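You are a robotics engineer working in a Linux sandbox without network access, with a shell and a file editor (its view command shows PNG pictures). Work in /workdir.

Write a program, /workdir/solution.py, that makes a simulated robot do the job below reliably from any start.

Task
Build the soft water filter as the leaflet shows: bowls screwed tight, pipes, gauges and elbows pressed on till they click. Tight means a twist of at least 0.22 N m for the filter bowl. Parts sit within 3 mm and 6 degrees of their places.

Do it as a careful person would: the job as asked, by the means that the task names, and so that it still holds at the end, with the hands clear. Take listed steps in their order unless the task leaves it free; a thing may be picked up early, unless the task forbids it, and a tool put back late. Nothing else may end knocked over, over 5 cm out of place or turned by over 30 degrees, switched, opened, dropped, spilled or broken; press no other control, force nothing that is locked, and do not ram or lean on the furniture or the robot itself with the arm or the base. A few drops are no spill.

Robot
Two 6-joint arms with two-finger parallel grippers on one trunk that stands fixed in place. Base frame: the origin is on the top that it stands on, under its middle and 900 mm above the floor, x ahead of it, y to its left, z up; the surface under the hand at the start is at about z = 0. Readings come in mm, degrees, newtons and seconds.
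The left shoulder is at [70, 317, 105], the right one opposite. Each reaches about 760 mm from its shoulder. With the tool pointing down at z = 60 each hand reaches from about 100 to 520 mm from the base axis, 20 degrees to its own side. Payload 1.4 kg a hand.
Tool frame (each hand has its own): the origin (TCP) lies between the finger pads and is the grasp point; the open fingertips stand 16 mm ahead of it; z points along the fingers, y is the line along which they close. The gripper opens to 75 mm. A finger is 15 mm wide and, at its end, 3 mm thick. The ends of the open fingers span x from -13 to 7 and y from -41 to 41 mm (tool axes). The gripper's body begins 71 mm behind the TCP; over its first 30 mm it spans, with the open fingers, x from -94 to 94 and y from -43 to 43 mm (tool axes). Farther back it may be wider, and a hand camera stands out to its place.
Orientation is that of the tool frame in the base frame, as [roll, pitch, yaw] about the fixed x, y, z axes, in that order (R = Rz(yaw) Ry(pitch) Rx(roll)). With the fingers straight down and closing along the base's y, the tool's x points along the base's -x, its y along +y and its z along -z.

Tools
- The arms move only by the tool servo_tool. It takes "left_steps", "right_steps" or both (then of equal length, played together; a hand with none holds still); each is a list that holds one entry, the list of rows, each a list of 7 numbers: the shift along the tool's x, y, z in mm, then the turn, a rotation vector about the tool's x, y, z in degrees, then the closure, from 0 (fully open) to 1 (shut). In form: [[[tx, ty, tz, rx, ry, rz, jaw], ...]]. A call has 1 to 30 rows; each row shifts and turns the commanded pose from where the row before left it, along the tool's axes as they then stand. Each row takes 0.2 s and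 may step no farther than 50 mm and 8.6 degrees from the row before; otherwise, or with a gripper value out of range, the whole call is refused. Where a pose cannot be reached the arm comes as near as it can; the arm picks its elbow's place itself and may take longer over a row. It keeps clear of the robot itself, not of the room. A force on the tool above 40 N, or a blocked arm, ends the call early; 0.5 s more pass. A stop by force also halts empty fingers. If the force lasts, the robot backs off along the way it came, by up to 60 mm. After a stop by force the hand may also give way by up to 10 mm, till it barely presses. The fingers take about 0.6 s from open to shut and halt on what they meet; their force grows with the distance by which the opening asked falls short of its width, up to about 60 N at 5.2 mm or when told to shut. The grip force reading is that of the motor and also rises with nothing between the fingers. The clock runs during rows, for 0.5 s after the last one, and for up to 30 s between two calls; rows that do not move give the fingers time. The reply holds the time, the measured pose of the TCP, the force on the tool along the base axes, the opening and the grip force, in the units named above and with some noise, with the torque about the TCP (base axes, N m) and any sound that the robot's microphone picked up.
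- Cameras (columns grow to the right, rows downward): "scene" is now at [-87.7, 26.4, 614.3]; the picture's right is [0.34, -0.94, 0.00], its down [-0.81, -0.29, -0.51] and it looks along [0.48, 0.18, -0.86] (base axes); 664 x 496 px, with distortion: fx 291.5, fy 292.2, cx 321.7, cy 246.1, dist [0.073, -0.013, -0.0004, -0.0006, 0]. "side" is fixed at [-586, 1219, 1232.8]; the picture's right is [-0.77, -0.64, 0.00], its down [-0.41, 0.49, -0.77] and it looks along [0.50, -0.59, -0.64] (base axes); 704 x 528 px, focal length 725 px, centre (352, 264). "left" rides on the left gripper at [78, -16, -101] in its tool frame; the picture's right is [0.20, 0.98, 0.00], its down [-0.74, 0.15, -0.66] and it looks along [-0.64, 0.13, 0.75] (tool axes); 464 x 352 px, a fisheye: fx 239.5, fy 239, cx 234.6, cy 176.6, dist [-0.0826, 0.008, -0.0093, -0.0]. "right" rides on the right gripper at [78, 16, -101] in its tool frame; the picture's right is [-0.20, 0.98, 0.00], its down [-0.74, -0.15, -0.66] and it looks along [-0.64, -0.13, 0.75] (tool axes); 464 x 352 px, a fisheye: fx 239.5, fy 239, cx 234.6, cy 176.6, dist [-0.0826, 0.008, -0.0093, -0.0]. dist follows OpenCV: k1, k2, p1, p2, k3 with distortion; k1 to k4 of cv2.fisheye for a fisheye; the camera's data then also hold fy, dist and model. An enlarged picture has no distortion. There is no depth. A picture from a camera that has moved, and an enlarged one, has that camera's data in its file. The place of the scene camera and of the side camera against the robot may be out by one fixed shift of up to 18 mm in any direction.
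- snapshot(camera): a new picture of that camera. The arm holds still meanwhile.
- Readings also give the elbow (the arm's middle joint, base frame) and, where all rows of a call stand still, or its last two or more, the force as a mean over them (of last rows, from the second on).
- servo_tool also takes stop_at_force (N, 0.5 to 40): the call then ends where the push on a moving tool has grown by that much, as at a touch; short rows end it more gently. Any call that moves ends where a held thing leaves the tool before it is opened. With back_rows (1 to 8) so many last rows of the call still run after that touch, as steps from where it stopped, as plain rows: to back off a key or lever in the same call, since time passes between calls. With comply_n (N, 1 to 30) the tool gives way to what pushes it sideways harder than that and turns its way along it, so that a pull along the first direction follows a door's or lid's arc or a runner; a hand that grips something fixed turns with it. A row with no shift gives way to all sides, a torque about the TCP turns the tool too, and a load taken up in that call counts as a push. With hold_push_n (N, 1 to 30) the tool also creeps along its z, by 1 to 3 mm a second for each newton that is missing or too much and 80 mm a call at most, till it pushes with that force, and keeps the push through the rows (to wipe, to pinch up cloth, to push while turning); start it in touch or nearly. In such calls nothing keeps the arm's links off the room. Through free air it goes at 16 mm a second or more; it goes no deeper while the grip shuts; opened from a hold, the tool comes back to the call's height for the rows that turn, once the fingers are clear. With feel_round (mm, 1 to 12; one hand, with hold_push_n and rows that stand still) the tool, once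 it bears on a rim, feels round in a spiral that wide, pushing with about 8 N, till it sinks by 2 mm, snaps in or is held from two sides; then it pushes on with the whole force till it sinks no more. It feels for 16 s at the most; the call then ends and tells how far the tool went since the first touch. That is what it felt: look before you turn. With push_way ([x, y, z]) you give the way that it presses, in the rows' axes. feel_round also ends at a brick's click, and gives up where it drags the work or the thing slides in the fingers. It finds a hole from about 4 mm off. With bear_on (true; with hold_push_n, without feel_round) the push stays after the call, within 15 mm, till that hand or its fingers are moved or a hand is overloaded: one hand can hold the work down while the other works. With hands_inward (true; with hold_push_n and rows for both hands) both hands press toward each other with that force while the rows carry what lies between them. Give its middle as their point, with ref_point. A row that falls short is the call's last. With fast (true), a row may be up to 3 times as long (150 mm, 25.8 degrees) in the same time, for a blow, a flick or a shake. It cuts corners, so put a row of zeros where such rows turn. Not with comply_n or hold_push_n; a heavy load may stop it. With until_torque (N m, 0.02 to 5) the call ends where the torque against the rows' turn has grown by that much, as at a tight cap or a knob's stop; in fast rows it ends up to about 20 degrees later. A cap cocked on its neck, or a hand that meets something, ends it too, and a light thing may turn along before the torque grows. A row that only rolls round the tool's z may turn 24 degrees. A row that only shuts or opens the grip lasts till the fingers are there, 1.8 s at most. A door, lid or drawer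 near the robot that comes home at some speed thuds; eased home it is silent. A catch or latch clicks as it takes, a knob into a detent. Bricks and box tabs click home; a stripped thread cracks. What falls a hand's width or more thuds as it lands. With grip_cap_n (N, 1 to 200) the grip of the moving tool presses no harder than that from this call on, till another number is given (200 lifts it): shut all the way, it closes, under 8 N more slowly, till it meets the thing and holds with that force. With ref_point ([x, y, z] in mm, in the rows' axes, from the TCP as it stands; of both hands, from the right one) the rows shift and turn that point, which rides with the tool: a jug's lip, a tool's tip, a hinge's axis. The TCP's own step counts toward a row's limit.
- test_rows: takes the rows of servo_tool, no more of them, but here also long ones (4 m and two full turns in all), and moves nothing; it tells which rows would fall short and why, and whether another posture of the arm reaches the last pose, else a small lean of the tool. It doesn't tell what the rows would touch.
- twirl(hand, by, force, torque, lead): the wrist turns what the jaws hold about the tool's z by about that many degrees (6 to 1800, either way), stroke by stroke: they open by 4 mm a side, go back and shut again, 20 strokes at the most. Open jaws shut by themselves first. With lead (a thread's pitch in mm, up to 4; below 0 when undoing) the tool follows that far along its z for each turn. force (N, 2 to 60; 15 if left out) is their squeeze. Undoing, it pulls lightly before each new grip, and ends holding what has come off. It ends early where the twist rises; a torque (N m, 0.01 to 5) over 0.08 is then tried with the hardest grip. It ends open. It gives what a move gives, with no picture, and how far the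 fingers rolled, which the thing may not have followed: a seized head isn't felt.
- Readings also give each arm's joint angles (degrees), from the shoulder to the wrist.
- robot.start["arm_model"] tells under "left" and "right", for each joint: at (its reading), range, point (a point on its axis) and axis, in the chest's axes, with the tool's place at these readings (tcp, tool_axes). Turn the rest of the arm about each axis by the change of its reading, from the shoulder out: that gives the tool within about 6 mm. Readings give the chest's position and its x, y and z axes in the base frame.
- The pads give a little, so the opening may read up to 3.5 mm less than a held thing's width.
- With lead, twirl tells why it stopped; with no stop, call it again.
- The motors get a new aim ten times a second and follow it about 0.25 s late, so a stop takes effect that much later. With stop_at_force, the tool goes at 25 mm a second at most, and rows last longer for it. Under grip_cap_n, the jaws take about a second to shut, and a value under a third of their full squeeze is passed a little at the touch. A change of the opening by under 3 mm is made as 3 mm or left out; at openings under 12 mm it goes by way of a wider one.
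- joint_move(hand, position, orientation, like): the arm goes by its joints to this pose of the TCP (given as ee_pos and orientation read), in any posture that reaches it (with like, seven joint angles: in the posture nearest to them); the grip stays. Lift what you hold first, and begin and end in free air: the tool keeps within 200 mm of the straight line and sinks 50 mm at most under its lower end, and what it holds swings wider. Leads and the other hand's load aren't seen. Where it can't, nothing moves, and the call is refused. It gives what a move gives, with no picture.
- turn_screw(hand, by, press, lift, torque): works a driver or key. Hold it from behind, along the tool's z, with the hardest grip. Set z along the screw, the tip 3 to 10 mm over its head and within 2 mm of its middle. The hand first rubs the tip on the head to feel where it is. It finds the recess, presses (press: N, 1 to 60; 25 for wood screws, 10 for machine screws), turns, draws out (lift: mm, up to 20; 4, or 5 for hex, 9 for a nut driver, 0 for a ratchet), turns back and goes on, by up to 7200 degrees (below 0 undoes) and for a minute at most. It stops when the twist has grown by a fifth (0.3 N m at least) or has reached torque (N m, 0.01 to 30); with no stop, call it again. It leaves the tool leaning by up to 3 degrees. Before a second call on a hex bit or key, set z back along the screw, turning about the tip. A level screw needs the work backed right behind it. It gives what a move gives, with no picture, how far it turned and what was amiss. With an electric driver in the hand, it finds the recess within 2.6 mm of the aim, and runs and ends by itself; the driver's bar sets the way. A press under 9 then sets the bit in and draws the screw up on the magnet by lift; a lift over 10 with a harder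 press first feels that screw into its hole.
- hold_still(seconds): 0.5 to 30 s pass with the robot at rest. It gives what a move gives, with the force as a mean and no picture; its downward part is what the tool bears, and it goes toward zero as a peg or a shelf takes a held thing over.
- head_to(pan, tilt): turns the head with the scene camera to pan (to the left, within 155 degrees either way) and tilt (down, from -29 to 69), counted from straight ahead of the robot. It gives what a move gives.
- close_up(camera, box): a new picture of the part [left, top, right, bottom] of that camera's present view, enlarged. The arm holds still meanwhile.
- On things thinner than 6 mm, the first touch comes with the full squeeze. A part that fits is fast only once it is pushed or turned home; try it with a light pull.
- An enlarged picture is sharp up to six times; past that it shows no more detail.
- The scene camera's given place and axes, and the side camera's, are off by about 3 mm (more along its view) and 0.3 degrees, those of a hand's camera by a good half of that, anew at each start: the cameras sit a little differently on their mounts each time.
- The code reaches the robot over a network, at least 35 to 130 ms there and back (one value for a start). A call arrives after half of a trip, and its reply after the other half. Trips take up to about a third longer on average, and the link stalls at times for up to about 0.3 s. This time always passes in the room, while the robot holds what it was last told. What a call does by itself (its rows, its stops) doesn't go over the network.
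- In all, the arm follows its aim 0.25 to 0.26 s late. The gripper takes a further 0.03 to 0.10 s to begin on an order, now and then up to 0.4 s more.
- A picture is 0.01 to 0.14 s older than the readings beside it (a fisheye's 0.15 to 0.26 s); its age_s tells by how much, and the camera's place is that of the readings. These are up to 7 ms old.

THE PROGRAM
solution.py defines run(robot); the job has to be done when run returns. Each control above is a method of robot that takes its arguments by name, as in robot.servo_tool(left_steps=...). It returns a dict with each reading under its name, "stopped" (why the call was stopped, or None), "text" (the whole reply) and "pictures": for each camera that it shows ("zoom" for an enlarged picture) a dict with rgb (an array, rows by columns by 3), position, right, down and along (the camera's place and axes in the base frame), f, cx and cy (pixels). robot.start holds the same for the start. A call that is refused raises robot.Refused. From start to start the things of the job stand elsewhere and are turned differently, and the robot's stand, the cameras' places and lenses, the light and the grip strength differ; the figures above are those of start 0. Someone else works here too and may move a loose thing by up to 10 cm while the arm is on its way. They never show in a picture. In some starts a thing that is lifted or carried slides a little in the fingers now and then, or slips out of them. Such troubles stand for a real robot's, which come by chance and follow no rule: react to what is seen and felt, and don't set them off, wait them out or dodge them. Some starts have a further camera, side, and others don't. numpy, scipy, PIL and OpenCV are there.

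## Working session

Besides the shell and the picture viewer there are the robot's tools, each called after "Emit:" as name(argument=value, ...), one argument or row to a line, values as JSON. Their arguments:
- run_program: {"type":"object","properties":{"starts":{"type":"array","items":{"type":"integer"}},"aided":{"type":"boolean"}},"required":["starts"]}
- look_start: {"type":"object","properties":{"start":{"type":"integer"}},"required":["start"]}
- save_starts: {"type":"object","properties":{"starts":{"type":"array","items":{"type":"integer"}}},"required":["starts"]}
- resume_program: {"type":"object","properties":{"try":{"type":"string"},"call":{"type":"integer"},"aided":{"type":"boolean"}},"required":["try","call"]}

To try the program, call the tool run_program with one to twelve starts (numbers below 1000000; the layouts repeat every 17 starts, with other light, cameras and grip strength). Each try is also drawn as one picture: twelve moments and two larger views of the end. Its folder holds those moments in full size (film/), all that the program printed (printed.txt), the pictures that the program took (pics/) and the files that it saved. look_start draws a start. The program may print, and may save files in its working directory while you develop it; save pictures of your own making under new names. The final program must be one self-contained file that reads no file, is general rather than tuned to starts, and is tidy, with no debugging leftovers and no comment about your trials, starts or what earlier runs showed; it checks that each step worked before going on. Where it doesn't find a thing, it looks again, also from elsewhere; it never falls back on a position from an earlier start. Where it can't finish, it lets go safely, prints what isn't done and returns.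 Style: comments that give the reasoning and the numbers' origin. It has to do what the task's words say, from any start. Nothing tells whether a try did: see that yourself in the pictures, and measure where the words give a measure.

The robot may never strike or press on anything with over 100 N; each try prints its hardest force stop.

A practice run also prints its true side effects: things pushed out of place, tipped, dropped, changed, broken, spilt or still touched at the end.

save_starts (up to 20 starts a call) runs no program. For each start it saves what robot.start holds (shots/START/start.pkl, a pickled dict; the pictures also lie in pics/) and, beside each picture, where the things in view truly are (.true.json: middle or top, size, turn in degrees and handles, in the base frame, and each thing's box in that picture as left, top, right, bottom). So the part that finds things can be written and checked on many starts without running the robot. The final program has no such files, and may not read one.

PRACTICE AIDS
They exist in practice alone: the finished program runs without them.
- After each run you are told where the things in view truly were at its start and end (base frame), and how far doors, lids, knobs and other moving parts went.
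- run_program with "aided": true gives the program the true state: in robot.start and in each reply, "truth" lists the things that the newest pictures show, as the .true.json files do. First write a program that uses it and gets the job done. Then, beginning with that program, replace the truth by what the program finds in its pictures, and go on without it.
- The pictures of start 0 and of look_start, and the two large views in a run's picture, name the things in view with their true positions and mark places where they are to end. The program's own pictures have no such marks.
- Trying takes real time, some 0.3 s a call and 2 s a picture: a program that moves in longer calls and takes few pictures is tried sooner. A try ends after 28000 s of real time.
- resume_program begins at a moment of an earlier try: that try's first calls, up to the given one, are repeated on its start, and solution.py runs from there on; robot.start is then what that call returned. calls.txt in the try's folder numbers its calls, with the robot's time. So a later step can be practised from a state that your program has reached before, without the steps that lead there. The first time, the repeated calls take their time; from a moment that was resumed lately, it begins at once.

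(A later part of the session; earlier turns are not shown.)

View /workdir/m.png

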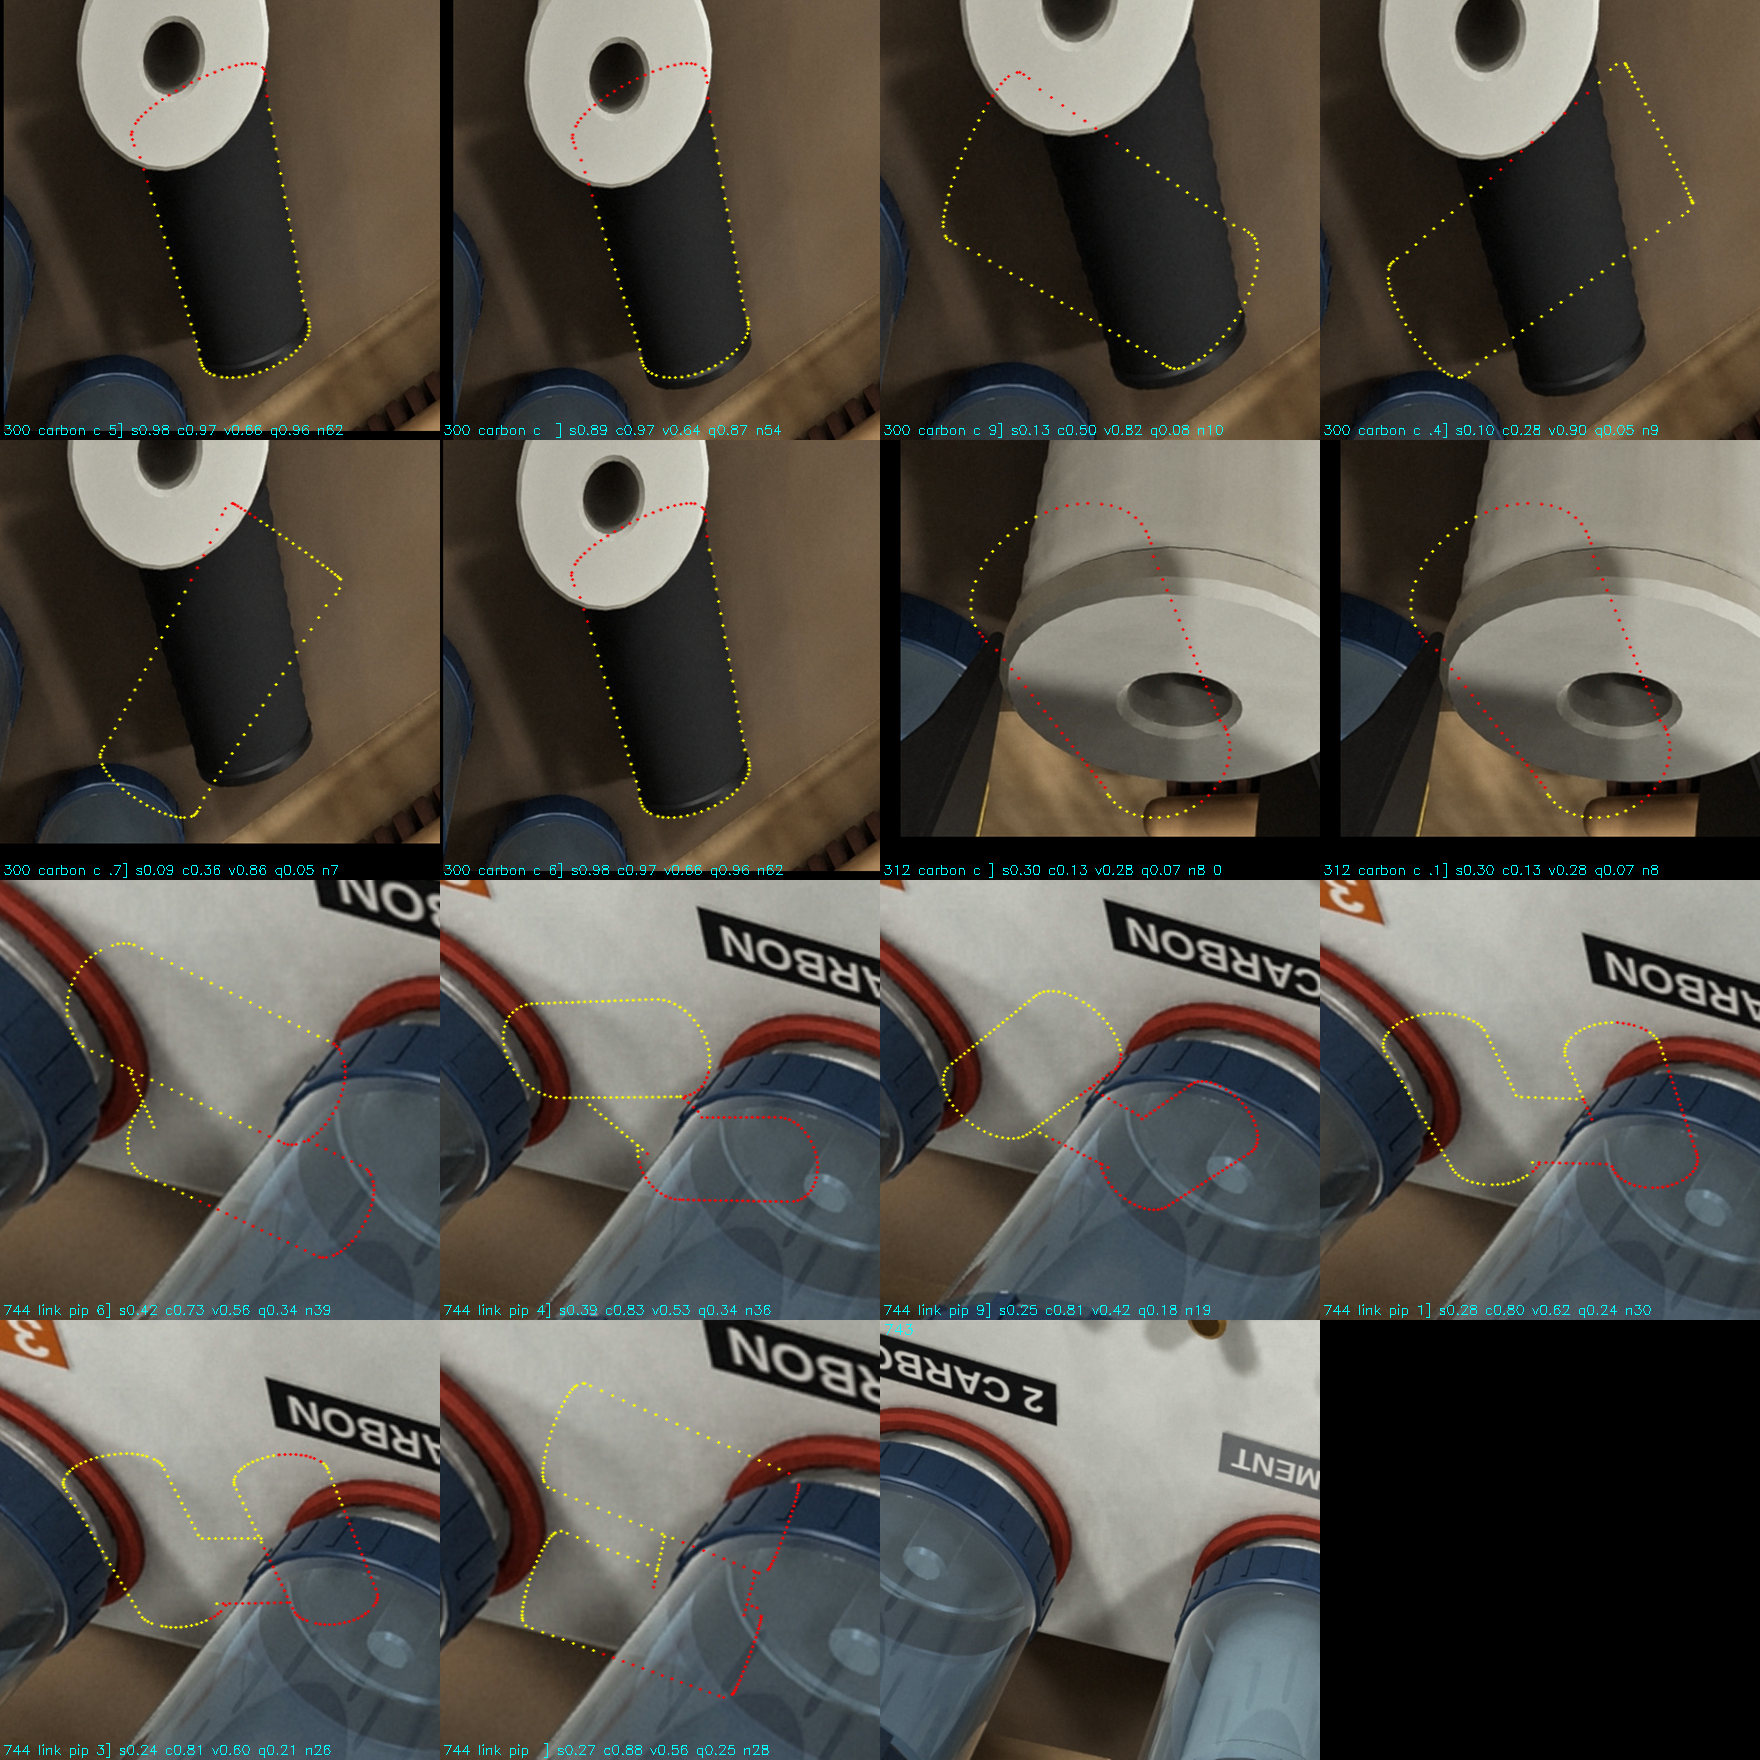

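```bash
cd /workdir/dev; wc -l src/*; diff -rq src src_041; cat src/a_head.py src/b_shapes.py
```

```text
    94 src/a_head.py
   310 src/b_shapes.py
   296 src/c_vision.py
   355 src/d_arm.py
   415 src/e_bench.py
   228 src/f_plan.py
   690 src/g_steps.py
  2388 total
"""Builds the soft water filter in the order of its leaflet.

Lengths are in mm, angles in degrees, forces in N and torques in N m.
"""
import itertools
import re

import cv2
import numpy as np
from scipy.spatial import ConvexHull

# ---------------------------------------------------------------------------
# Poses (4 x 4 matrices)
# ---------------------------------------------------------------------------

X_AXIS, Y_AXIS, UP = np.eye(3)
RAD = np.pi / 180


def turn(vector):
    """The rotation matrix of a rotation vector."""
    return cv2.Rodrigues(np.asarray(vector, float) * RAD)[0]


def angle_vector(rotation):
    """The rotation vector of a rotation matrix."""
    return cv2.Rodrigues(np.ascontiguousarray(rotation))[0].ravel() / RAD


def pose(place=(0, 0, 0), rotation=None):
    result = np.eye(4)
    result[:3, 3] = place
    if rotation is not None:
        result[:3, :3] = rotation
    return result


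def inverse(frame):
    return pose(-frame[:3, :3].T @ frame[:3, 3], frame[:3, :3].T)


def apply(frame, points):
    return np.asarray(points, float) @ frame[:3, :3].T + frame[:3, 3]


def nudged(frame, step):
    """The frame shifted by step[:3] and turned about its origin by step[3:], in outer axes."""
    return pose(frame[:3, 3] + step[:3], turn(step[3:]) @ frame[:3, :3])


def difference(frame, start):
    """The step that nudges start into frame."""
    return np.r_[frame[:3, 3] - start[:3, 3], angle_vector(frame[:3, :3] @ start[:3, :3].T)]


def raised(frame, height):
    return pose(frame[:3, 3] + height * UP, frame[:3, :3])


def unit(vectors):
    return vectors / (np.linalg.norm(vectors, axis=-1, keepdims=True) + 1e-12)


def heading(vector):
    return np.arctan2(vector[1], vector[0]) / RAD


def tilt(frame):
    """The angle between the frame's z and the vertical."""
    return np.arccos(np.clip(frame[2, 2], -1, 1)) / RAD


def facing(frame):
    """The turn about the vertical that gives y the heading of the frame's y."""
    return turn((heading(frame[:3, 1]) - 90) * UP)


def spun(frame, angle):
    """The frame turned about its own z."""
    return frame @ pose(rotation=turn(angle * UP))


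def lever(arm):
    """Carries a step of a rigid body from one point to another that lies `arm` away."""
    result = np.eye(6)
    result[:3, 3:] = np.cross(np.eye(3), arm).T * RAD
    return result


def spread(shift, height, lean, spin):
    """The covariance of a pose: sideways, upward, tilt and turn about the vertical."""
    return np.diag(np.square([shift, shift, height, lean, lean, spin], dtype=float))


# ---------------------------------------------------------------------------
# Shapes. Sizes were measured on enlarged pictures of the kit and the gripper.
# ---------------------------------------------------------------------------

class Solid:
    """A convex body, for telling what is hidden and what is in the way."""

    def __init__(self, points):
        self.points = np.asarray(points, float)
        self.hull = ConvexHull(self.points)
        planes = np.unique(self.hull.equations.round(4), axis=0)
        self.normals, self.offsets = planes[:, :3].T, planes[:, 3]

    def skin(self, spacing=5.0):
        """Points along the body's edges."""
        ends = self.points[self.hull.simplices[:, [[0, 1], [1, 2], [2, 0]]].reshape(-1, 2)]
        points = np.vstack([np.linspace(a, b, int(np.linalg.norm(b - a) / spacing) + 2) for a, b in ends])
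        return points[np.unique((points // spacing), axis=0, return_index=True)[1]]

    def distance(self, points):
        """Never more than the true distance; negative inside."""
        return (points @ self.normals + self.offsets).max(-1)

    def hides(self, eye, points, margin):
        """Which lines of sight pass through the body, grown by the margin."""
        near = eye @ self.normals + self.offsets - margin
        fall = near - (points @ self.normals + self.offsets - margin)
        fall[np.abs(fall) < 1e-9] = 1e-9
        crossing = near / fall
        enters = np.where(fall > 0, crossing, 0).max(-1)
        return enters < np.where(fall < 0, crossing, 1).min(-1).clip(max=1)


def circle(count):
    angles = np.linspace(0, 2 * np.pi, count, endpoint=False)
    return np.c_[np.cos(angles), np.sin(angles), 0 * angles]


def box(x, y, z):
    return Solid(list(itertools.product(x, y, z)))


def drum(profile, frame=np.eye(4)):
    """The convex body that (radius, height) pairs sweep about the frame's z."""
    return Solid(apply(frame, np.vstack([r * circle(20) + z * UP for r, z in profile])))


def edges(points, along, outward, colour):
    """Edge samples, one a row: place, direction, the side away from `colour`, its number."""
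    rows = np.empty((len(points), 10))
    rows[:, :3], rows[:, 3:6], rows[:, 6:9] = points, along, outward
    rows[:, 9] = list(COLOURS).index(colour)
    return rows


class Lathe:
    """A turned surface. The profile runs up its outside as (radius, height, colour from here on).

    A change of colour shows as an edge inside the outline.
    """

    def __init__(self, profile, frame=np.eye(4), count=48, closed=False):
        self.frame, self.count, self.closed = frame, count, closed
        self.corners = np.array([corner[:2] for corner in profile], float)
        self.colours = [corner[2] for corner in profile]
        runs = np.roll(self.corners, -1, 0) - self.corners
        self.lengths, self.runs = np.linalg.norm(runs, axis=1), unit(runs)
        self.faces = len(profile) - (not closed)

    def solid(self):
        return drum([corner for corner in self.corners if corner[0]], self.frame)

    def outline(self, eye):
        """The edges seen from the eye, before asking what hides them."""
        eye = apply(inverse(self.frame), eye)
        radial, rows = circle(self.count), [np.empty((0, 10))]
        around = np.cross(UP, radial)
        for i in range(self.faces):
            (r, z), (dr, dz), colour = self.corners[i], self.runs[i], self.colours[i]
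            if dz > 0.3 and self.lengths[i] > 2:
                # Where the line of sight grazes this cone.
                cosine = (r + dr * (eye[2] - z) / dz) / (np.hypot(*eye[:2]) + 1e-9)
                count = int(np.clip(self.lengths[i] * self.count / 60, 2, 20))
                runs = (np.arange(count)[:, None] + 0.5) * self.lengths[i] / count
                for side in (-1, 1) if abs(cosine) < 1 else ():
                    angle = heading(eye) * RAD + side * np.arccos(cosine)
                    out = np.array([np.cos(angle), np.sin(angle), 0])
                    along = dr * out + dz * UP
                    rows.append(edges(r * out + z * UP + runs * along, along, out, colour))
            if r == 0 or not (i or self.closed):
                continue
            # The rim between this face and the one before it.
            (br, bz), before = self.runs[i - 1], self.colours[i - 1]
            points = r * radial + z * UP
            lower, upper = bz * radial - br * UP, dz * radial - dr * UP
            sees_lower = ((eye - points) * lower).sum(1) > 0
            sees_upper = ((eye - points) * upper).sum(1) > 0
            convex = br * dz - bz * dr > 1e-6
            onward = (br + dr) * radial + (bz + dz) * UP
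            for chosen, outward, inside in (
                    (sees_lower & ~sees_upper & convex, lower + upper, before),
                    (sees_upper & ~sees_lower & convex, lower + upper, colour),
                    (sees_lower & sees_upper & (before != colour), -onward, colour)):
                rows.append(edges(points[chosen], around[chosen], outward[chosen], inside))
        rows = np.vstack(rows)
        rows[:, :9] = (rows[:, :9].reshape(-1, 3) @ self.frame[:3, :3].T).reshape(-1, 9)
        rows[:, :3] += self.frame[:3, 3]
        return rows


class Shape:
    """A part: its origin is the middle of its mouth, with z up when it is fitted.

    core: points that show the part's colour from wherever they are seen.
    period: the turn about z after which it looks the same, 0 if it is round.
    leans: the turns about y at which it may come to rest if it falls over.
    """

    def __init__(self, colour, lathes, solids, core, period=0, leans=(90,), opaque=True):
        self.lathes, self.solids, self.period, self.leans, self.opaque = lathes, solids, period, leans, opaque
        self.look = self.fallen_look = colour, core
        self.skin = np.vstack([solid.skin() for solid in solids])
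        self.corners = np.vstack([solid.points for solid in solids])
        self.height = self.corners[:, 2].max()
        self.middle = self.height / 2 * UP
        self.radius = np.linalg.norm(self.corners - self.middle, axis=1).max()

    def rest(self, lean):
        """Its pose when it is turned about y and touches z = 0, with its middle over the origin."""
        rotation = turn(lean * Y_AXIS)
        return pose(-np.r_[rotation[:2] @ self.middle, (self.corners @ rotation[2]).min()], rotation)

    def outline(self, eye):
        rows = np.vstack([lathe.outline(eye) for lathe in self.lathes])
        for solid in self.solids if self.opaque else ():
            rows = rows[~solid.hides(eye, rows[:, :3], -0.25)]
        return rows


def tube(radius, low, high, chamfer, colour):
    """The profile of a chamfered cylinder."""
    return [(0, low, colour), (radius - chamfer, low, colour), (radius, low + chamfer, colour),
            (radius, high - chamfer, colour), (radius - chamfer, high, colour), (0, high, colour)]


def body(profile, frame=np.eye(4)):
    return drum([corner[:2] for corner in profile if corner[0]], frame)


def hoops(radius, heights, count=6):
    return np.vstack([radius * circle(count) + z * UP for z in heights])


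def make_ring():
    section = (26.75, 2.5) + 2.58 * (circle(8) @ turn(22.5 * UP))[:, :2]
    lathe = Lathe([(*corner, "red") for corner in section], count=64, closed=True)
    # It has no side to lie on, but may end propped against another part.
    return Shape("red", [lathe], [drum([(29, 0), (29, 5)])], hoops(26.7, [2.5], 24), leans=(32,), opaque=False)


def make_cartridge(colour):
    foot, head = tube(18.95, 0, 5, 1, colour), tube(18.95, 70, 75, 1, colour)
    side = [(18.4, 5, colour), (18.4, 70, colour)]
    return Shape(colour, [Lathe(foot[:4]), Lathe(side), Lathe(head[2:])],
                 [body(tube(18.5, 0, 75, 0.8, colour))], hoops(14, [4, 26, 49, 71]))


def make_bowl():
    collar = [(0, 0, "navy"), (27.9, 0, "navy"), (28.3, 0.4, "navy"), (28.3, 11.5, "navy")]
    glass = [(27.5, 11.5, "glass"), (27.5, 79, "glass")]
    cap = [(0, 79.2, "navy"), (28, 79.2, "navy"), (28, 88, "navy"), (24, 92, "navy"), (0, 92, "navy")]
    return Shape("navy", [Lathe(collar), Lathe(glass), Lathe(cap)],
                 [body(collar), body(glass), body(cap)], np.vstack([hoops(23, [86], 12), hoops(10, [86])]))


def make_gauge():
    socket, case = tube(8.9, 0, 16, 0.6, "brass"), tube(16.9, 20, 36, 1.5, "steel")
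    case.insert(5, (14.85, 36, "white"))
    gauge = Shape("white", [Lathe(socket[:4]), Lathe(case)], [drum([(9, 0), (9, 20)]), body(case)],
                  np.vstack([hoops(11, [36], 12), hoops(5, [36])]), leans=(69, 90, 180))
    gauge.fallen_look = "brass", hoops(5, [3, 8])  # the dial may face away
    return gauge


def make_post(height, colour, y=0):
    """An upright of a pipe."""
    profile = [(0, 0), (8.45, 0), (8.95, 0.5), (8.95, height - 1), (7.95, height), (0, height)]
    return Lathe([(*corner, colour) for corner in profile], pose(y * Y_AXIS))


def make_link():
    bar = Lathe(tube(6.95, -8, 8, 0, "grey")[2:4], pose((0, 0, 23), turn((-90, 0, 0))))
    lathes = [make_post(32, "grey", -16), make_post(32, "grey", 16), bar]
    core = np.vstack([hoops(6, [4, 16, 28], 4) + y * Y_AXIS for y in (-16, 16)] + [hoops(4, [23], 4)])
    return Shape("grey", lathes, [lathe.solid() for lathe in lathes], core, period=180)


def make_elbow(colour):
    """The spout points along y."""
    spout = Lathe(tube(5.5, 7, 24, 0.6, colour)[2:], pose((0, 0, 25), turn((-90, 0, 0))))
    lathes = [make_post(34, colour), spout]
    core = np.vstack([hoops(6, [4, 16, 30], 4)] + [hoops(2, [25], 3) + y * Y_AXIS for y in (15, 20)])
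    return Shape(colour, lathes, [lathe.solid() for lathe in lathes], core, period=360, leans=(90, -90))


class BlockShape:
    """The origin is the middle of the top; x points to the necks and y to the inlet."""

    THICKNESS, FILLET = 30, 5.2
    NECKS = [np.array([32., y, 0]) for y in (90, 0, -90)]  # sediment, carbon, resin
    NECK_HEIGHT, SPIGOT_HEIGHT = 13, 22
    NIPPLES = [np.array([-46., y, 0]) for y in (140, 98, 60, 28, -28, -60, -98, -140)]
    NIPPLE_HEIGHT = 13.6

    def __init__(self):
        nipple = [(3.9, 0, "brass"), (3.9, self.NIPPLE_HEIGHT - 1.4, "brass"),
                  (2.5, self.NIPPLE_HEIGHT, "brass"), (0, self.NIPPLE_HEIGHT, "brass")]
        self.lathes = [Lathe([(5, 0, "white")] + nipple, pose(at), 20) for at in self.NIPPLES]
        self.slab = box((-70, 70), (-160, 160), (-self.THICKNESS, 0))
        self.studs = [body(nipple, pose(at)) for at in self.NIPPLES]
        for at in self.NECKS:
            self.studs += [drum([(23.2, 0), (23.2, self.NECK_HEIGHT)], pose(at)),
                           drum([(5, 0), (5, self.SPIGOT_HEIGHT)], pose(at))]
        self.skin = np.vstack([solid.skin() for solid in [self.slab] + self.studs])
        # For hiding, the slab is lower, so that it doesn't hide what lies on it.
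        self.solids = [box((-70, 70), (-160, 160), (-self.THICKNESS, -4))] + self.studs
        self.core = np.array(list(itertools.product((-60, -28, 60), range(-148, 149, 37), [0])), float)
        rows, radial = [], circle(24)
        for neck in self.NECKS:
            label = np.array([-7.8, neck[1], 0])
            for side in (-1, 1):
                rows.append(edges(label + side * 5.45 * X_AXIS + np.outer(range(-24, 25, 4), Y_AXIS),
                                  Y_AXIS, -side * X_AXIS, "white"))
                rows.append(edges(label + side * 25.9 * Y_AXIS + np.outer(range(-4, 5, 2), X_AXIS),
                                  X_AXIS, -side * Y_AXIS, "white"))
            rows.append(edges(neck + 20.35 * radial + self.NECK_HEIGHT * UP,
                              np.cross(UP, radial), -radial, "white"))
        self.marks = np.vstack(rows)

    def outline(self, eye):
        rows = [self.marks] + [lathe.outline(eye) for lathe in self.lathes]
        for out, along, half, length in ((X_AXIS, Y_AXIS, 70, 150), (Y_AXIS, X_AXIS, 160, 60)):
            for outward in (out, -out):
                # The line of sight grazes the rounded edge, unless it sees the side below.
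                axis = outward * (half - self.FILLET) - self.FILLET * UP
                normal = unit(np.cross(along, axis - eye))
                normal *= np.sign(normal @ outward)
                if normal[2] > 0.05:
                    runs = np.outer(range(-length, length + 1, 6), along)
                    rows.append(edges(axis + self.FILLET * normal + runs, along, normal, "white"))
        rows = np.vstack(rows)
        for solid in self.studs:
            rows = rows[~solid.hides(eye, rows[:, :3], -0.25)]
        return rows


# A ring comes on a rack of two short bars, which stick out from under it.
RACK_HEIGHT = 7
RACK = np.vstack([box((side * 19, side * 33), (-4, 4), (0, RACK_HEIGHT)).skin(3) for side in (1, -1)])


class Fingertips:
    """The outline of the open fingers as their own camera sees them, in tool axes."""

    def __init__(self):
        back, rows = np.arange(1.5, 24, 1.5), []  # distances from the tip
        for mirror in np.array([(1, 1, 1), (1, -1, 1)]):
            inner = np.c_[-3 - 1.05 * back + 0.009 * back ** 2, 37.5 + 0 * back, 16 - back]
            outer = np.c_[7.5 + 0 * back, 39.87 + 0.18 * back, 16 - back]
            tip = np.array([(7, y, 15.7) for y in (38.2, 38.5, 38.8, 39.1)])
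            rows += [edges(inner * mirror, (1, 0, 1), (-1, 0, 1), "black"),
                     edges(outer * mirror, mirror * (0, -0.18, 1), mirror * Y_AXIS, "black"),
                     edges(tip * mirror, Y_AXIS, UP, "black")]
        self.rows = np.vstack(rows)

    def outline(self, _eye):
        return self.rows


# A finger's cross-sections: (z, x of its back, x of its front, its thickness), in tool axes.
FINGER = [(16, -3, 7, 3), (-4, -23, 8, 7), (-24, -42, 9, 14), (-44, -70, 10, 23), (-62, -94, 11, 28)]
FINGER_SOLIDS = [Solid([(x, y, z) for z, back, front, thickness in pair
                        for x in (back, front) for y in (0, thickness)])
                 for pair in zip(FINGER, FINGER[1:])]
# The palm, the wrist's barrel, and the camera on its stalk, which stands to either side.
BODY_SOLIDS = [box((-94, 12), (-45, 45), (-100, -60)), box((-78, -10), (-34, 34), (-240, -100)),
               box((-10, 70), (-24, 24), (-135, -105)), box((62, 96), (-32, 32), (-126, -88))]
# The camera's line of sight to the grasp point, ending short of what is held.
SIGHT = Solid([(78, y, -101) for y in (-16, 16)] + [(x, y, -20) for x in (12, 40) for y in (-22, 22)])


def corners_of(bodies):
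    """The corners of all the solids in (pose, solids) pairs."""
    return np.vstack([apply(frame, solid.points) for frame, solids in bodies for solid in solids])


def finger_frames(tool, opening):
    return [tool @ pose((0, side * opening / 2, 0), np.diag([1., side, 1])) for side in (1, -1)]


def hand_solids(tool, opening):
    """The gripper as (pose, solids) pairs."""
    return [(frame, FINGER_SOLIDS) for frame in finger_frames(tool, opening)] + [(tool, BODY_SOLIDS)]


def finger_solids(tool, opening):
    """What the hand's own camera sees of the gripper."""
    return hand_solids(tool, opening)[:2] + [(tool, BODY_SOLIDS[:1])]
```

```bash
cd /workdir/dev; cat src/e_bench.py
```

```text
# ---------------------------------------------------------------------------
# The bench: what is where
# ---------------------------------------------------------------------------

class Seat:
    """A part's place on the block; `entry` is the height at which its mouth meets its guide."""

    def __init__(self, name, kind, place, entry, spin=0):
        self.name, self.kind, self.entry = name, kind, entry
        self.local = pose(place, turn(spin * UP))
        # Push fits take 6 to 30 N; rings, cartridges and bowls only have to be set down.
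        self.force = 0 if kind in ("ring", "bowl") or kind.endswith("cartridge") else 32
        self.part = self.plan = None
        self.fast = False  # whether the part has clicked home or is screwed tight
        self.done, self.twists, self.tries, self.cost = False, [], 0, 0.0
        # The part may be turned by any multiple of this. A gauge is round, but is to read from the front.
        self.period = 360 if kind == "gauge" else SHAPES[kind].period

    def letting_go(self, grip, held):
        """The tool's pose in the seat's frame when the fingers open."""
        return grip.over @ inverse(held)


class Spot(Seat):
    """A free place on the board, where a part can be put aside.

    lean: how it is to rest there. It is let go `short` degrees from that, and drops the rest.
    """

    def __init__(self, kind, local, cost, lean=0, short=0, period=0):
        super().__init__("free spot", kind, (0, 0, 0), 0)
        self.local, self.cost, self.force, self.period = local, cost, 0, period
        self.rest, self.askew = SHAPES[kind].rest(lean), SHAPES[kind].rest(lean + short)

    def letting_go(self, grip, held):
        tool = self.askew @ inverse(held)
        fingers = finger_frames(tool, grip.width + 10)
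        lowest = min(apply(frame, FINGER_SOLIDS[0].points)[:, 2].min() for frame in fingers)
        return raised(tool, max(0, 1.5 - lowest))  # fingers that pass a ring must not meet the board


THREAD = 7.7  # a bowl that is set on its neck stands this far over its seat


def leaflet():
    """The seats in the leaflet's order. Tall parts go on from the far end, past no neighbours."""
    stages = list(zip(("sediment", "carbon", "resin"), BLOCK.NECKS))
    nipples, stud = BLOCK.NIPPLES, BLOCK.NIPPLE_HEIGHT
    bowl_entry = SHAPES["resin cartridge"].height
    return ([Seat(f"{name} sealing ring", "ring", neck, 7) for name, neck in stages]
            + [Seat(f"{name} cartridge", f"{name} cartridge", neck, BLOCK.SPIGOT_HEIGHT)
               for name, neck in stages[::-1]]
            + [Seat(f"{name} bowl", "bowl", neck + 5 * UP, bowl_entry - 5) for name, neck in stages[::-1]]
            + [Seat("first link pipe", "link pipe", (nipples[2] + nipples[3]) / 2, stud),
               Seat("second link pipe", "link pipe", (nipples[4] + nipples[5]) / 2, stud),
               Seat("inlet gauge", "gauge", nipples[1], stud),
               Seat("outlet gauge", "gauge", nipples[6], stud),
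               Seat("inlet elbow", "inlet elbow", nipples[0], stud),
               Seat("outlet elbow", "outlet elbow", nipples[7], stud, spin=180)])


class Part:
    """A part as it was last seen. resting: it stands level, at a known height.

    One that has fallen or been moved may lean on anything.
    """

    def __init__(self, kind, frame, resting=True):
        self.kind, self.shape, self.frame, self.resting = kind, SHAPES[kind], frame, resting

    @property
    def top(self):
        return apply(self.frame, self.shape.corners)[:, 2].max()

    @property
    def bottom(self):
        return apply(self.frame, self.shape.skin)[:, 2].min()

    @property
    def middle(self):
        return apply(self.frame, self.shape.middle)

    @property
    def lean(self):
        """The nearest of the turns about y at which it can rest."""
        return max((0, *self.shape.leans), key=lambda lean: turn(lean * Y_AXIS)[2] @ self.frame[2, :3])

    @property
    def fallen(self):
        return abs(self.lean) > 45

    def turned(self, step):
        """Its poses when it is turned in steps about the vertical, as far as they look different."""
        centre = pose(apply(self.frame, self.shape.fallen_look[1].mean(0)) if self.lean else self.frame[:3, 3])
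        period = 360 if self.lean % 180 else self.shape.period
        return [spun(centre, spin) @ inverse(centre) @ self.frame for spin in range(0, period or 1, step)]

    def leeway(self, shift, spin):
        """The covariance of its pose, when its middle is known to within a shift."""
        if self.resting:
            return spread(shift, 0.8, 0.5, spin)
        carried = lever(self.frame[:3, 3] - self.middle)
        return carried @ spread(shift, shift, 2 * shift, spin) @ carried.T

    def move_to(self, seen):
        """Takes over a measured pose. A tilt of under 4 degrees from a way to rest is taken for noise."""
        self.frame = seen
        level = facing(seen) @ turn(self.lean * Y_AXIS)
        if self.resting or np.linalg.norm(angle_vector(level.T @ seen[:3, :3])) < 4:
            self.frame = pose(self.middle - level @ self.shape.middle, level)


class Bench:
    """The block, the parts found so far and the two arms. Its frame is the scene camera's, made level."""

    def __init__(self, robot):
        self.robot, self.seats, self.parts, self.racks = robot, leaflet(), [], []
        self.arms = [Arm(robot, side) for side in ("left", "right")]
        self.block = self.scene = self.area = self.kit = self.last_lost = None
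        self.shunned = []  # where nothing is put aside: the push-fit parts' pegs, and spots that failed
        self.block_astray = self.block_checked = False
        self.scene_error, self.scene_balance = np.eye(4), np.ones(3)

    @property
    def board(self):
        return self.block[2, 3] - BLOCK.THICKNESS

    @property
    def begun(self):
        """Whether stock has been taken; until then, no part can have fallen."""
        return self.area is not None

    def place_of(self, seat):
        return self.block @ seat.local

    def loose(self, kind=None):
        """The parts that are neither held nor on their seats."""
        busy = [seat.part for seat in self.seats] + [arm.part for arm in self.arms]
        return [part for part in self.parts if part not in busy and kind in (None, part.kind)]

    def missing(self, kind):
        return sum(seat.kind == kind for seat in self.seats) - sum(part.kind == kind for part in self.parts)

    def forget(self, part):
        self.parts.remove(part)
        self.last_lost = part
        for seat in self.seats:
            if seat.part is part:
                seat.part, seat.fast, seat.done = None, False, False

    def mark_area(self):
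        """Notes the kit's outline, under which the board is sure to lie, and that with the arms' feet."""
        self.shunned = [part.middle for seat in self.seats if seat.force for part in self.loose(seat.kind)]
        points = [apply(self.block, BLOCK.slab.points)]
        points += [apply(part.frame, part.shape.corners) for part in self.parts]
        feet = [arm.base + 150 * circle(8) for arm in self.arms]
        self.kit, self.area = (ConvexHull(np.vstack(group)[:, :2]).equations for group in (points, points + feet))

    def spots(self, part, seat):
        """Where a part could stand meanwhile: roomy places that are handy for the seat's nearer arm."""
        base = min((arm.base for arm in self.arms), key=lambda base: np.linalg.norm(base - self.place_of(seat)[:3, 3]))
        things = np.vstack([apply(self.block, BLOCK.skin), *self.shunned, *(apply(rack, RACK) for rack in self.racks),
                            *(apply(other.frame, other.shape.skin) for other in self.parts if other is not part)])
        spots = []
        for x, y in itertools.product(range(-120, 150, 30), range(-450, 451, 30)):
            local = pose((x, y, -BLOCK.THICKNESS))
            place = (self.block @ local)[:3, 3]
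            if not self.over_block(place) and outside(self.kit, place) < -30:
                room = np.linalg.norm((things - place)[:, :2], axis=1).min()
                if room > (65 if part.fallen else 45):  # a bowl, with 15 mm to spare
                    cost = ((np.linalg.norm(place - base) - 320) / 80) ** 2 + (max(0, 80 - room) / 25) ** 2
                    spots.append(Spot(part.kind, local, cost))
        return sorted(spots, key=lambda spot: spot.cost)

    def bodies(self, without=None):
        """All that may hide a thing, as (pose, solids) pairs."""
        result = [] if without is BLOCK else [(self.block, BLOCK.solids)]
        for arm in self.arms:
            result += finger_solids(arm.tool, arm.width + 1)
            if arm.part:
                arm.part.frame = arm.tool @ arm.held
        return result + [(part.frame, part.shape.solids) for part in self.parts
                         if part is not without and part.shape.opaque]

    # ----- the scene camera

    def scene_view(self, points=None, border=0.0):
        picture = take_picture(self.robot, "scene", self.scene, points, border)
        view = View(picture, self.scene_error @ camera_pose(picture), self.scene_balance)
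        if points is None:
            self.scene = view
        return view

    def find_block(self):
        """Seeks the block all over the scene picture. Gives its pose, or None."""
        view = self.scene_view()
        # Its top lies about 40 mm over the surface that the robot stands on.
        rests = [pose(40 * UP, turn(angle * UP)) for angle in range(-90, 90, 6)]
        spots = Ground(view, (50, -650), (750, 800), cell=5).spots("white", BLOCK.core, rests, 300)[:6]
        guesses = [spun(spot, flip) for spot in spots for flip in (0, 180)] + [self.block] * self.begun
        fits = [Fit(view, BLOCK, guess, spread(10, 8, 0.3, 3), self.riders(guess)) for guess in guesses]
        best = max(fits, key=lambda fit: fit.support * fit.seen, default=None)
        if best is None or best.support < 0.65:
            return None
        near = self.scene_view(apply(best.frame, BLOCK.slab.points), 15)
        fit = Fit(near, BLOCK, best.frame, spread(3, 4, 0.3, 1), self.riders(best.frame))
        self.scene_balance = white_balance(near, fit.frame, fit.bodies)
        return fit.frame if fit.support > 0.6 else None

    def riders(self, block):
        """What sits on the block and hides it, if the block has this pose."""
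        return [(block @ inverse(self.block) @ seat.part.frame, seat.part.shape.solids)
                for seat in self.seats if seat.part and seat.part.shape.opaque]

    def anchor(self, seen):
        """Fixes the bench's frame: the block is level, whatever tilt the scene camera gave it.

        If the block is later found elsewhere, what sits on it goes along.
        """
        block = pose(seen[:3, 3], turn(heading(seen[:3, 0]) * UP))
        if self.block is None:
            self.block, self.scene_error = block, block @ inverse(seen)
        elif np.abs(difference(block, self.block)[[0, 1, 5]] * (1, 1, 3)).max() > 3:
            block[2, 3] = self.block[2, 3]
            for seat in self.seats:
                if seat.part:
                    seat.part.frame = block @ inverse(self.block) @ seat.part.frame
            for arm in self.arms:
                arm.covariance[Arm.BASE, Arm.BASE] += spread(3, 0, 0, 0.3)
            self.block = block

    # ----- the hand cameras

    def sight_block(self, arm, vital=True):
        """Corrects the arm by a picture of the block. Gives the view in which it showed, or None.

        vital: the hand is about to work on the block, so it must not be missing from a clear view.
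        """
        if not View(arm.lens, arm.tool @ arm.mount).shows(apply(self.block, BLOCK.NIPPLES + BLOCK.NECKS)).any():
            return None
        view = arm.view()
        doubt = arm.doubt(self.block[:3, 3]) + spread(0.5, 0.5, 0.1, 0.2)
        for widening in (1, 2, 4, 8):
            fit = Fit(view, BLOCK, self.block, widening * doubt, self.bodies(BLOCK))
            trace("  block", arm.side, lever(arm.tool[:3, 3] - self.block[:3, 3]) @ difference(fit.frame, self.block), fit)
            if fit.support > 0.75 and fit.count > 20 * widening:
                # A calibrated arm errs by up to 3 mm and 0.4 degrees; for more, the head has to look.
                off = lever((arm.tool - self.block)[:3, 3]) @ difference(fit.frame, self.block)
                if vital and not self.block_checked and max(np.linalg.norm(off[:2]) / 4.5, abs(off[5]) / 0.8) > 1:
                    break
                self.block_checked &= not vital
                arm.learn(fit, self.block)
                return View(view.picture, arm.tool @ arm.mount, arm.balance)
            if fit.seen < 0.15:
                return None
        if vital:
            self.block_astray = True
            raise Trouble("the block is not where it was")
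        return None

    def close_view(self, arm, part, border=8.0):
        return arm.view(apply(part.frame, part.shape.corners), border)

    def confirm(self, arm, part):
        """Whether a close-up shows the part where it was."""
        view, doubt = self.close_view(arm, part, 16), part.leeway(3, 8) + arm.doubt(part.frame[:3, 3])
        fits = [Fit(view, part.shape, part.frame, doubt, self.bodies(part), rough) for rough in (True, False)]
        trace("  confirm", part.kind, difference(fits[0].frame, part.frame), *fits)
        return any(fit.convincing for fit in fits)

    def stranger_near(self, arm, part):
        """Whether something that is not known to be there covers the board within 90 mm of a part."""
        view, steps = arm.view(), np.arange(-90, 91, 3)
        offsets = np.array(list(itertools.product(steps, steps, [0])))
        points = offsets + (*part.middle[:2], self.board)
        known = self.bodies() + [(ring.frame, ring.shape.solids) for ring in self.parts if not ring.shape.opaque]
        bare = (np.linalg.norm(offsets, axis=1) < 90) & view.shows(points) & (outside(self.kit, points) < 25)
        bare &= ~hidden(view.frame[:3, 3], points, known, 6)
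        # In light or shade, log(R/B) of the brown board and of the wood round it lies between 0.3 and 0.7.
        red, _, blue = np.log(sample(view.image, view.project(points)[None])[0] + 8).T
        foreign = (bare & (np.abs(red - blue - 0.55) > 0.43)).reshape(len(steps), -1)
        trace("  foreign", foreign.sum(), cv2.erode(foreign.astype(np.uint8), np.ones((4, 4))).sum())
        return cv2.erode(foreign.astype(np.uint8), np.ones((4, 4))).any()  # pegs and racks are under 12 mm wide

    # ----- finding parts

    def rests(self, kind, lean, on_block):
        """The poses in which a part may rest at a lean, with its middle over the origin."""
        shape = SHAPES[kind]
        spins = range(0, 360 if lean % 180 else shape.period or 1, 20)
        heights = (BLOCK.THICKNESS,) if on_block else (0, RACK_HEIGHT) if kind == "ring" else (0,)
        return [spun(pose((self.board + height) * UP, self.block[:3, :3]), spin) @ shape.rest(lean)
                for height in heights for spin in spins]

    def candidates(self, view):
        """The missing parts that the view may show, as (rating, part)."""
        ground = Ground(view, self.block[:2, 3] - (240, 620), self.block[:2, 3] + (260, 620))
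        found = []
        for kind in filter(self.missing, SHAPES):
            shape = SHAPES[kind]
            ways = itertools.product((0, *shape.leans), (False, True)) if self.begun else [(0, False)]
            for lean, on_block in ways:
                colour, core = shape.fallen_look if lean else shape.look
                spots = ground.spots(colour, core, self.rests(kind, lean, on_block), 3 * shape.radius)
                parts = [Part(kind, spot, resting=not self.begun) for spot in spots]
                parts = [part for part in parts if not self.taken(part)
                         and (self.over_block(part.middle) if on_block else self.grounded(part, view))]
                found += [self.rated(part, view) for part in parts[:self.missing(kind) + 2]]
        return found

    def rated(self, part, view):
        """How well the view bears out a supposed part, and the part as it fits best."""
        bodies, rated = self.bodies(), []
        for frame in part.turned(30):  # its colour tells little about which way it points
            guess = Part(part.kind, frame, part.resting)
            leeway = guess.leeway(3, 10) + spread(0, 3 if part.kind == "ring" else 0.6, 0.5, 0)
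            fit = Fit(view, part.shape, frame, leeway, bodies)
            trace("  try", part.kind, part.lean, fit.frame[:3, 3], fit, level=2)
            guess.move_to(fit.frame)
            # A lying part has more ways to fit by chance, so it has to make the better case.
            rating = fit.quality * min(1, fit.seen / 0.8) ** 0.5 * (0.88 if part.lean else 1)
            rated.append((0 if self.sunk(guess) else rating, guess))
        return max(rated, key=lambda item: item[0])

    def sunk(self, part):
        """Whether a supposed part would reach into the board, or beyond the kit into the top, 9 mm lower."""
        return self.begun and part.bottom < self.board - (6 if outside(self.kit, part.middle) < 0 else 15)

    def admit(self, found):
        """Adds the supposed parts that are well borne out, the clearest first."""
        for rating, part in sorted(found, key=lambda item: -item[0]):
            if rating > 0.5 and self.missing(part.kind) and not self.taken(part):
                self.parts.append(part)
                trace("  found", part.kind, part.middle, part.lean, heading(part.frame[:3, 1]) - 90, tilt(part.frame), round(rating, 2))
                if not part.resting and not part.fallen:
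                    self.lodge(part)

    def lodge(self, part):
        """An upright stray may have dropped onto the very seat that it was bound for."""
        for seat in self.seats:
            near = np.linalg.norm((part.frame - self.place_of(seat))[:2, 3]) < 15
            if near and seat.plan and not seat.part and seat.kind == part.kind:
                seat.part = part

    def level_out(self, part):
        """A stray that is level and at the height of the board or the block rests there."""
        height = part.frame[2, 3] - (self.block[2, 3] if self.over_block(part.middle) else self.board)
        if tilt(part.frame) < 1 and abs(height) < 4:
            part.frame, part.resting = raised(part.frame, -height), True

    def over_block(self, point):
        return BLOCK.slab.distance(apply(inverse(self.block), point) * (1, 1, 0) - UP) < 0

    def grounded(self, part, view):
        """Whether the board shows round a supposed part, as it doesn't round a picture on the leaflet."""
        points = (part.shape.radius + 6) * circle(24) + (*part.middle[:2], self.board)
        points = points[view.shows(points)]
        return len(points) > 6 and likeness(sample(view.image, view.project(points)[None]), "board").mean() > 0.3

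    def taken(self, part):
        """Whether a supposed part is a known one, or would overlap one or the block."""
        if any(np.linalg.norm(other.middle - part.middle) < 15 for other in self.parts if other.kind == part.kind):
            return True
        core = apply(part.frame, part.shape.look[1])
        for frame, solids in [(self.block, [BLOCK.slab])] + [(p.frame, p.shape.solids) for p in self.parts]:
            local = apply(inverse(frame), np.vstack([core, core.mean(0)]))
            if min(solid.distance(local).min() for solid in solids) < -1:
                return True
        return False

    def scan_scene(self):
        """Looks over the bench in three overlapping close-ups."""
        views = [self.scene_view(self.block[:3, 3] + box((-150, 170), (y - 200, y + 200), (-30, 30)).points)
                 for y in (330, 0, -330)]
        self.admit([item for view in views for item in self.candidates(view)])

    def scan_below(self, arm):
        """Looks below a hand. Its wide view is too coarse to be sure, so each hint gets a close-up."""
        view = arm.view()
        # Along a line of sight flatter than 40 degrees, a small error of the arm shifts a thing far.
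        hints = [part for rating, part in self.candidates(view)
                 if rating > 0.3 and unit(view.frame[:3, 3] - part.middle)[2] > 0.64]
        self.admit([self.rated(part, self.close_view(arm, part, 14)) for part in hints])

    def find_rack(self, ring):
        """Tells from a close-up whether a ring lies on a rack, and which way the pale bars run."""
        view = self.scene_view(apply(ring.frame, ring.shape.corners), 12)
        seen = Fit(view, ring.shape, ring.frame, spread(3, 3, 0.5, 0.01), self.bodies(ring)).frame[:3, 3]
        tops = seen + np.einsum("r,aj->arj", (-31.5, -20.5, 20.5, 31.5), circle(120)[:60])
        pale = np.log(sample(view.image, view.project(tops)).min(-1) + 8)
        # A bar is 8 mm wide: 15 to 21 degrees to either side of it the dark board shows.
        stands_out = sum(np.roll(pale.mean(1), k) - np.roll(pale.mean(1), 6 * np.sign(k) + k) for k in (-1, 1)) / 2
        height = RACK_HEIGHT if stands_out.max() > 0.15 else 0
        ray = seen - view.frame[:3, 3]
        ring.frame = pose(seen + ray * (self.board + height - seen[2]) / ray[2])
        trace("  rack", seen, ring.frame[:3, 3], 3 * stands_out.argmax(), stands_out.max(), np.sort(stands_out)[-12])
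        if height:
            self.racks.append(spun(raised(ring.frame, -height), 3 * stands_out.argmax()))


def outside(outline, points):
    """How far each point lies beyond a convex outline that is given as half-planes."""
    return (points[..., :2] @ outline[:, :2].T + outline[:, 2]).max(-1)


def white_balance(view, block, bodies):
    """The gains that make the block's top a neutral grey in the view's picture."""
    points = apply(block, BLOCK.core)
    points = points[view.shows(points) & ~hidden(view.frame[:3, 3], points, bodies)]
    if len(points) < 6:
        return view.balance
    white = np.median(sample(view.image, view.project(points)[None])[0], axis=0) / view.balance
    return white.mean() / white
```

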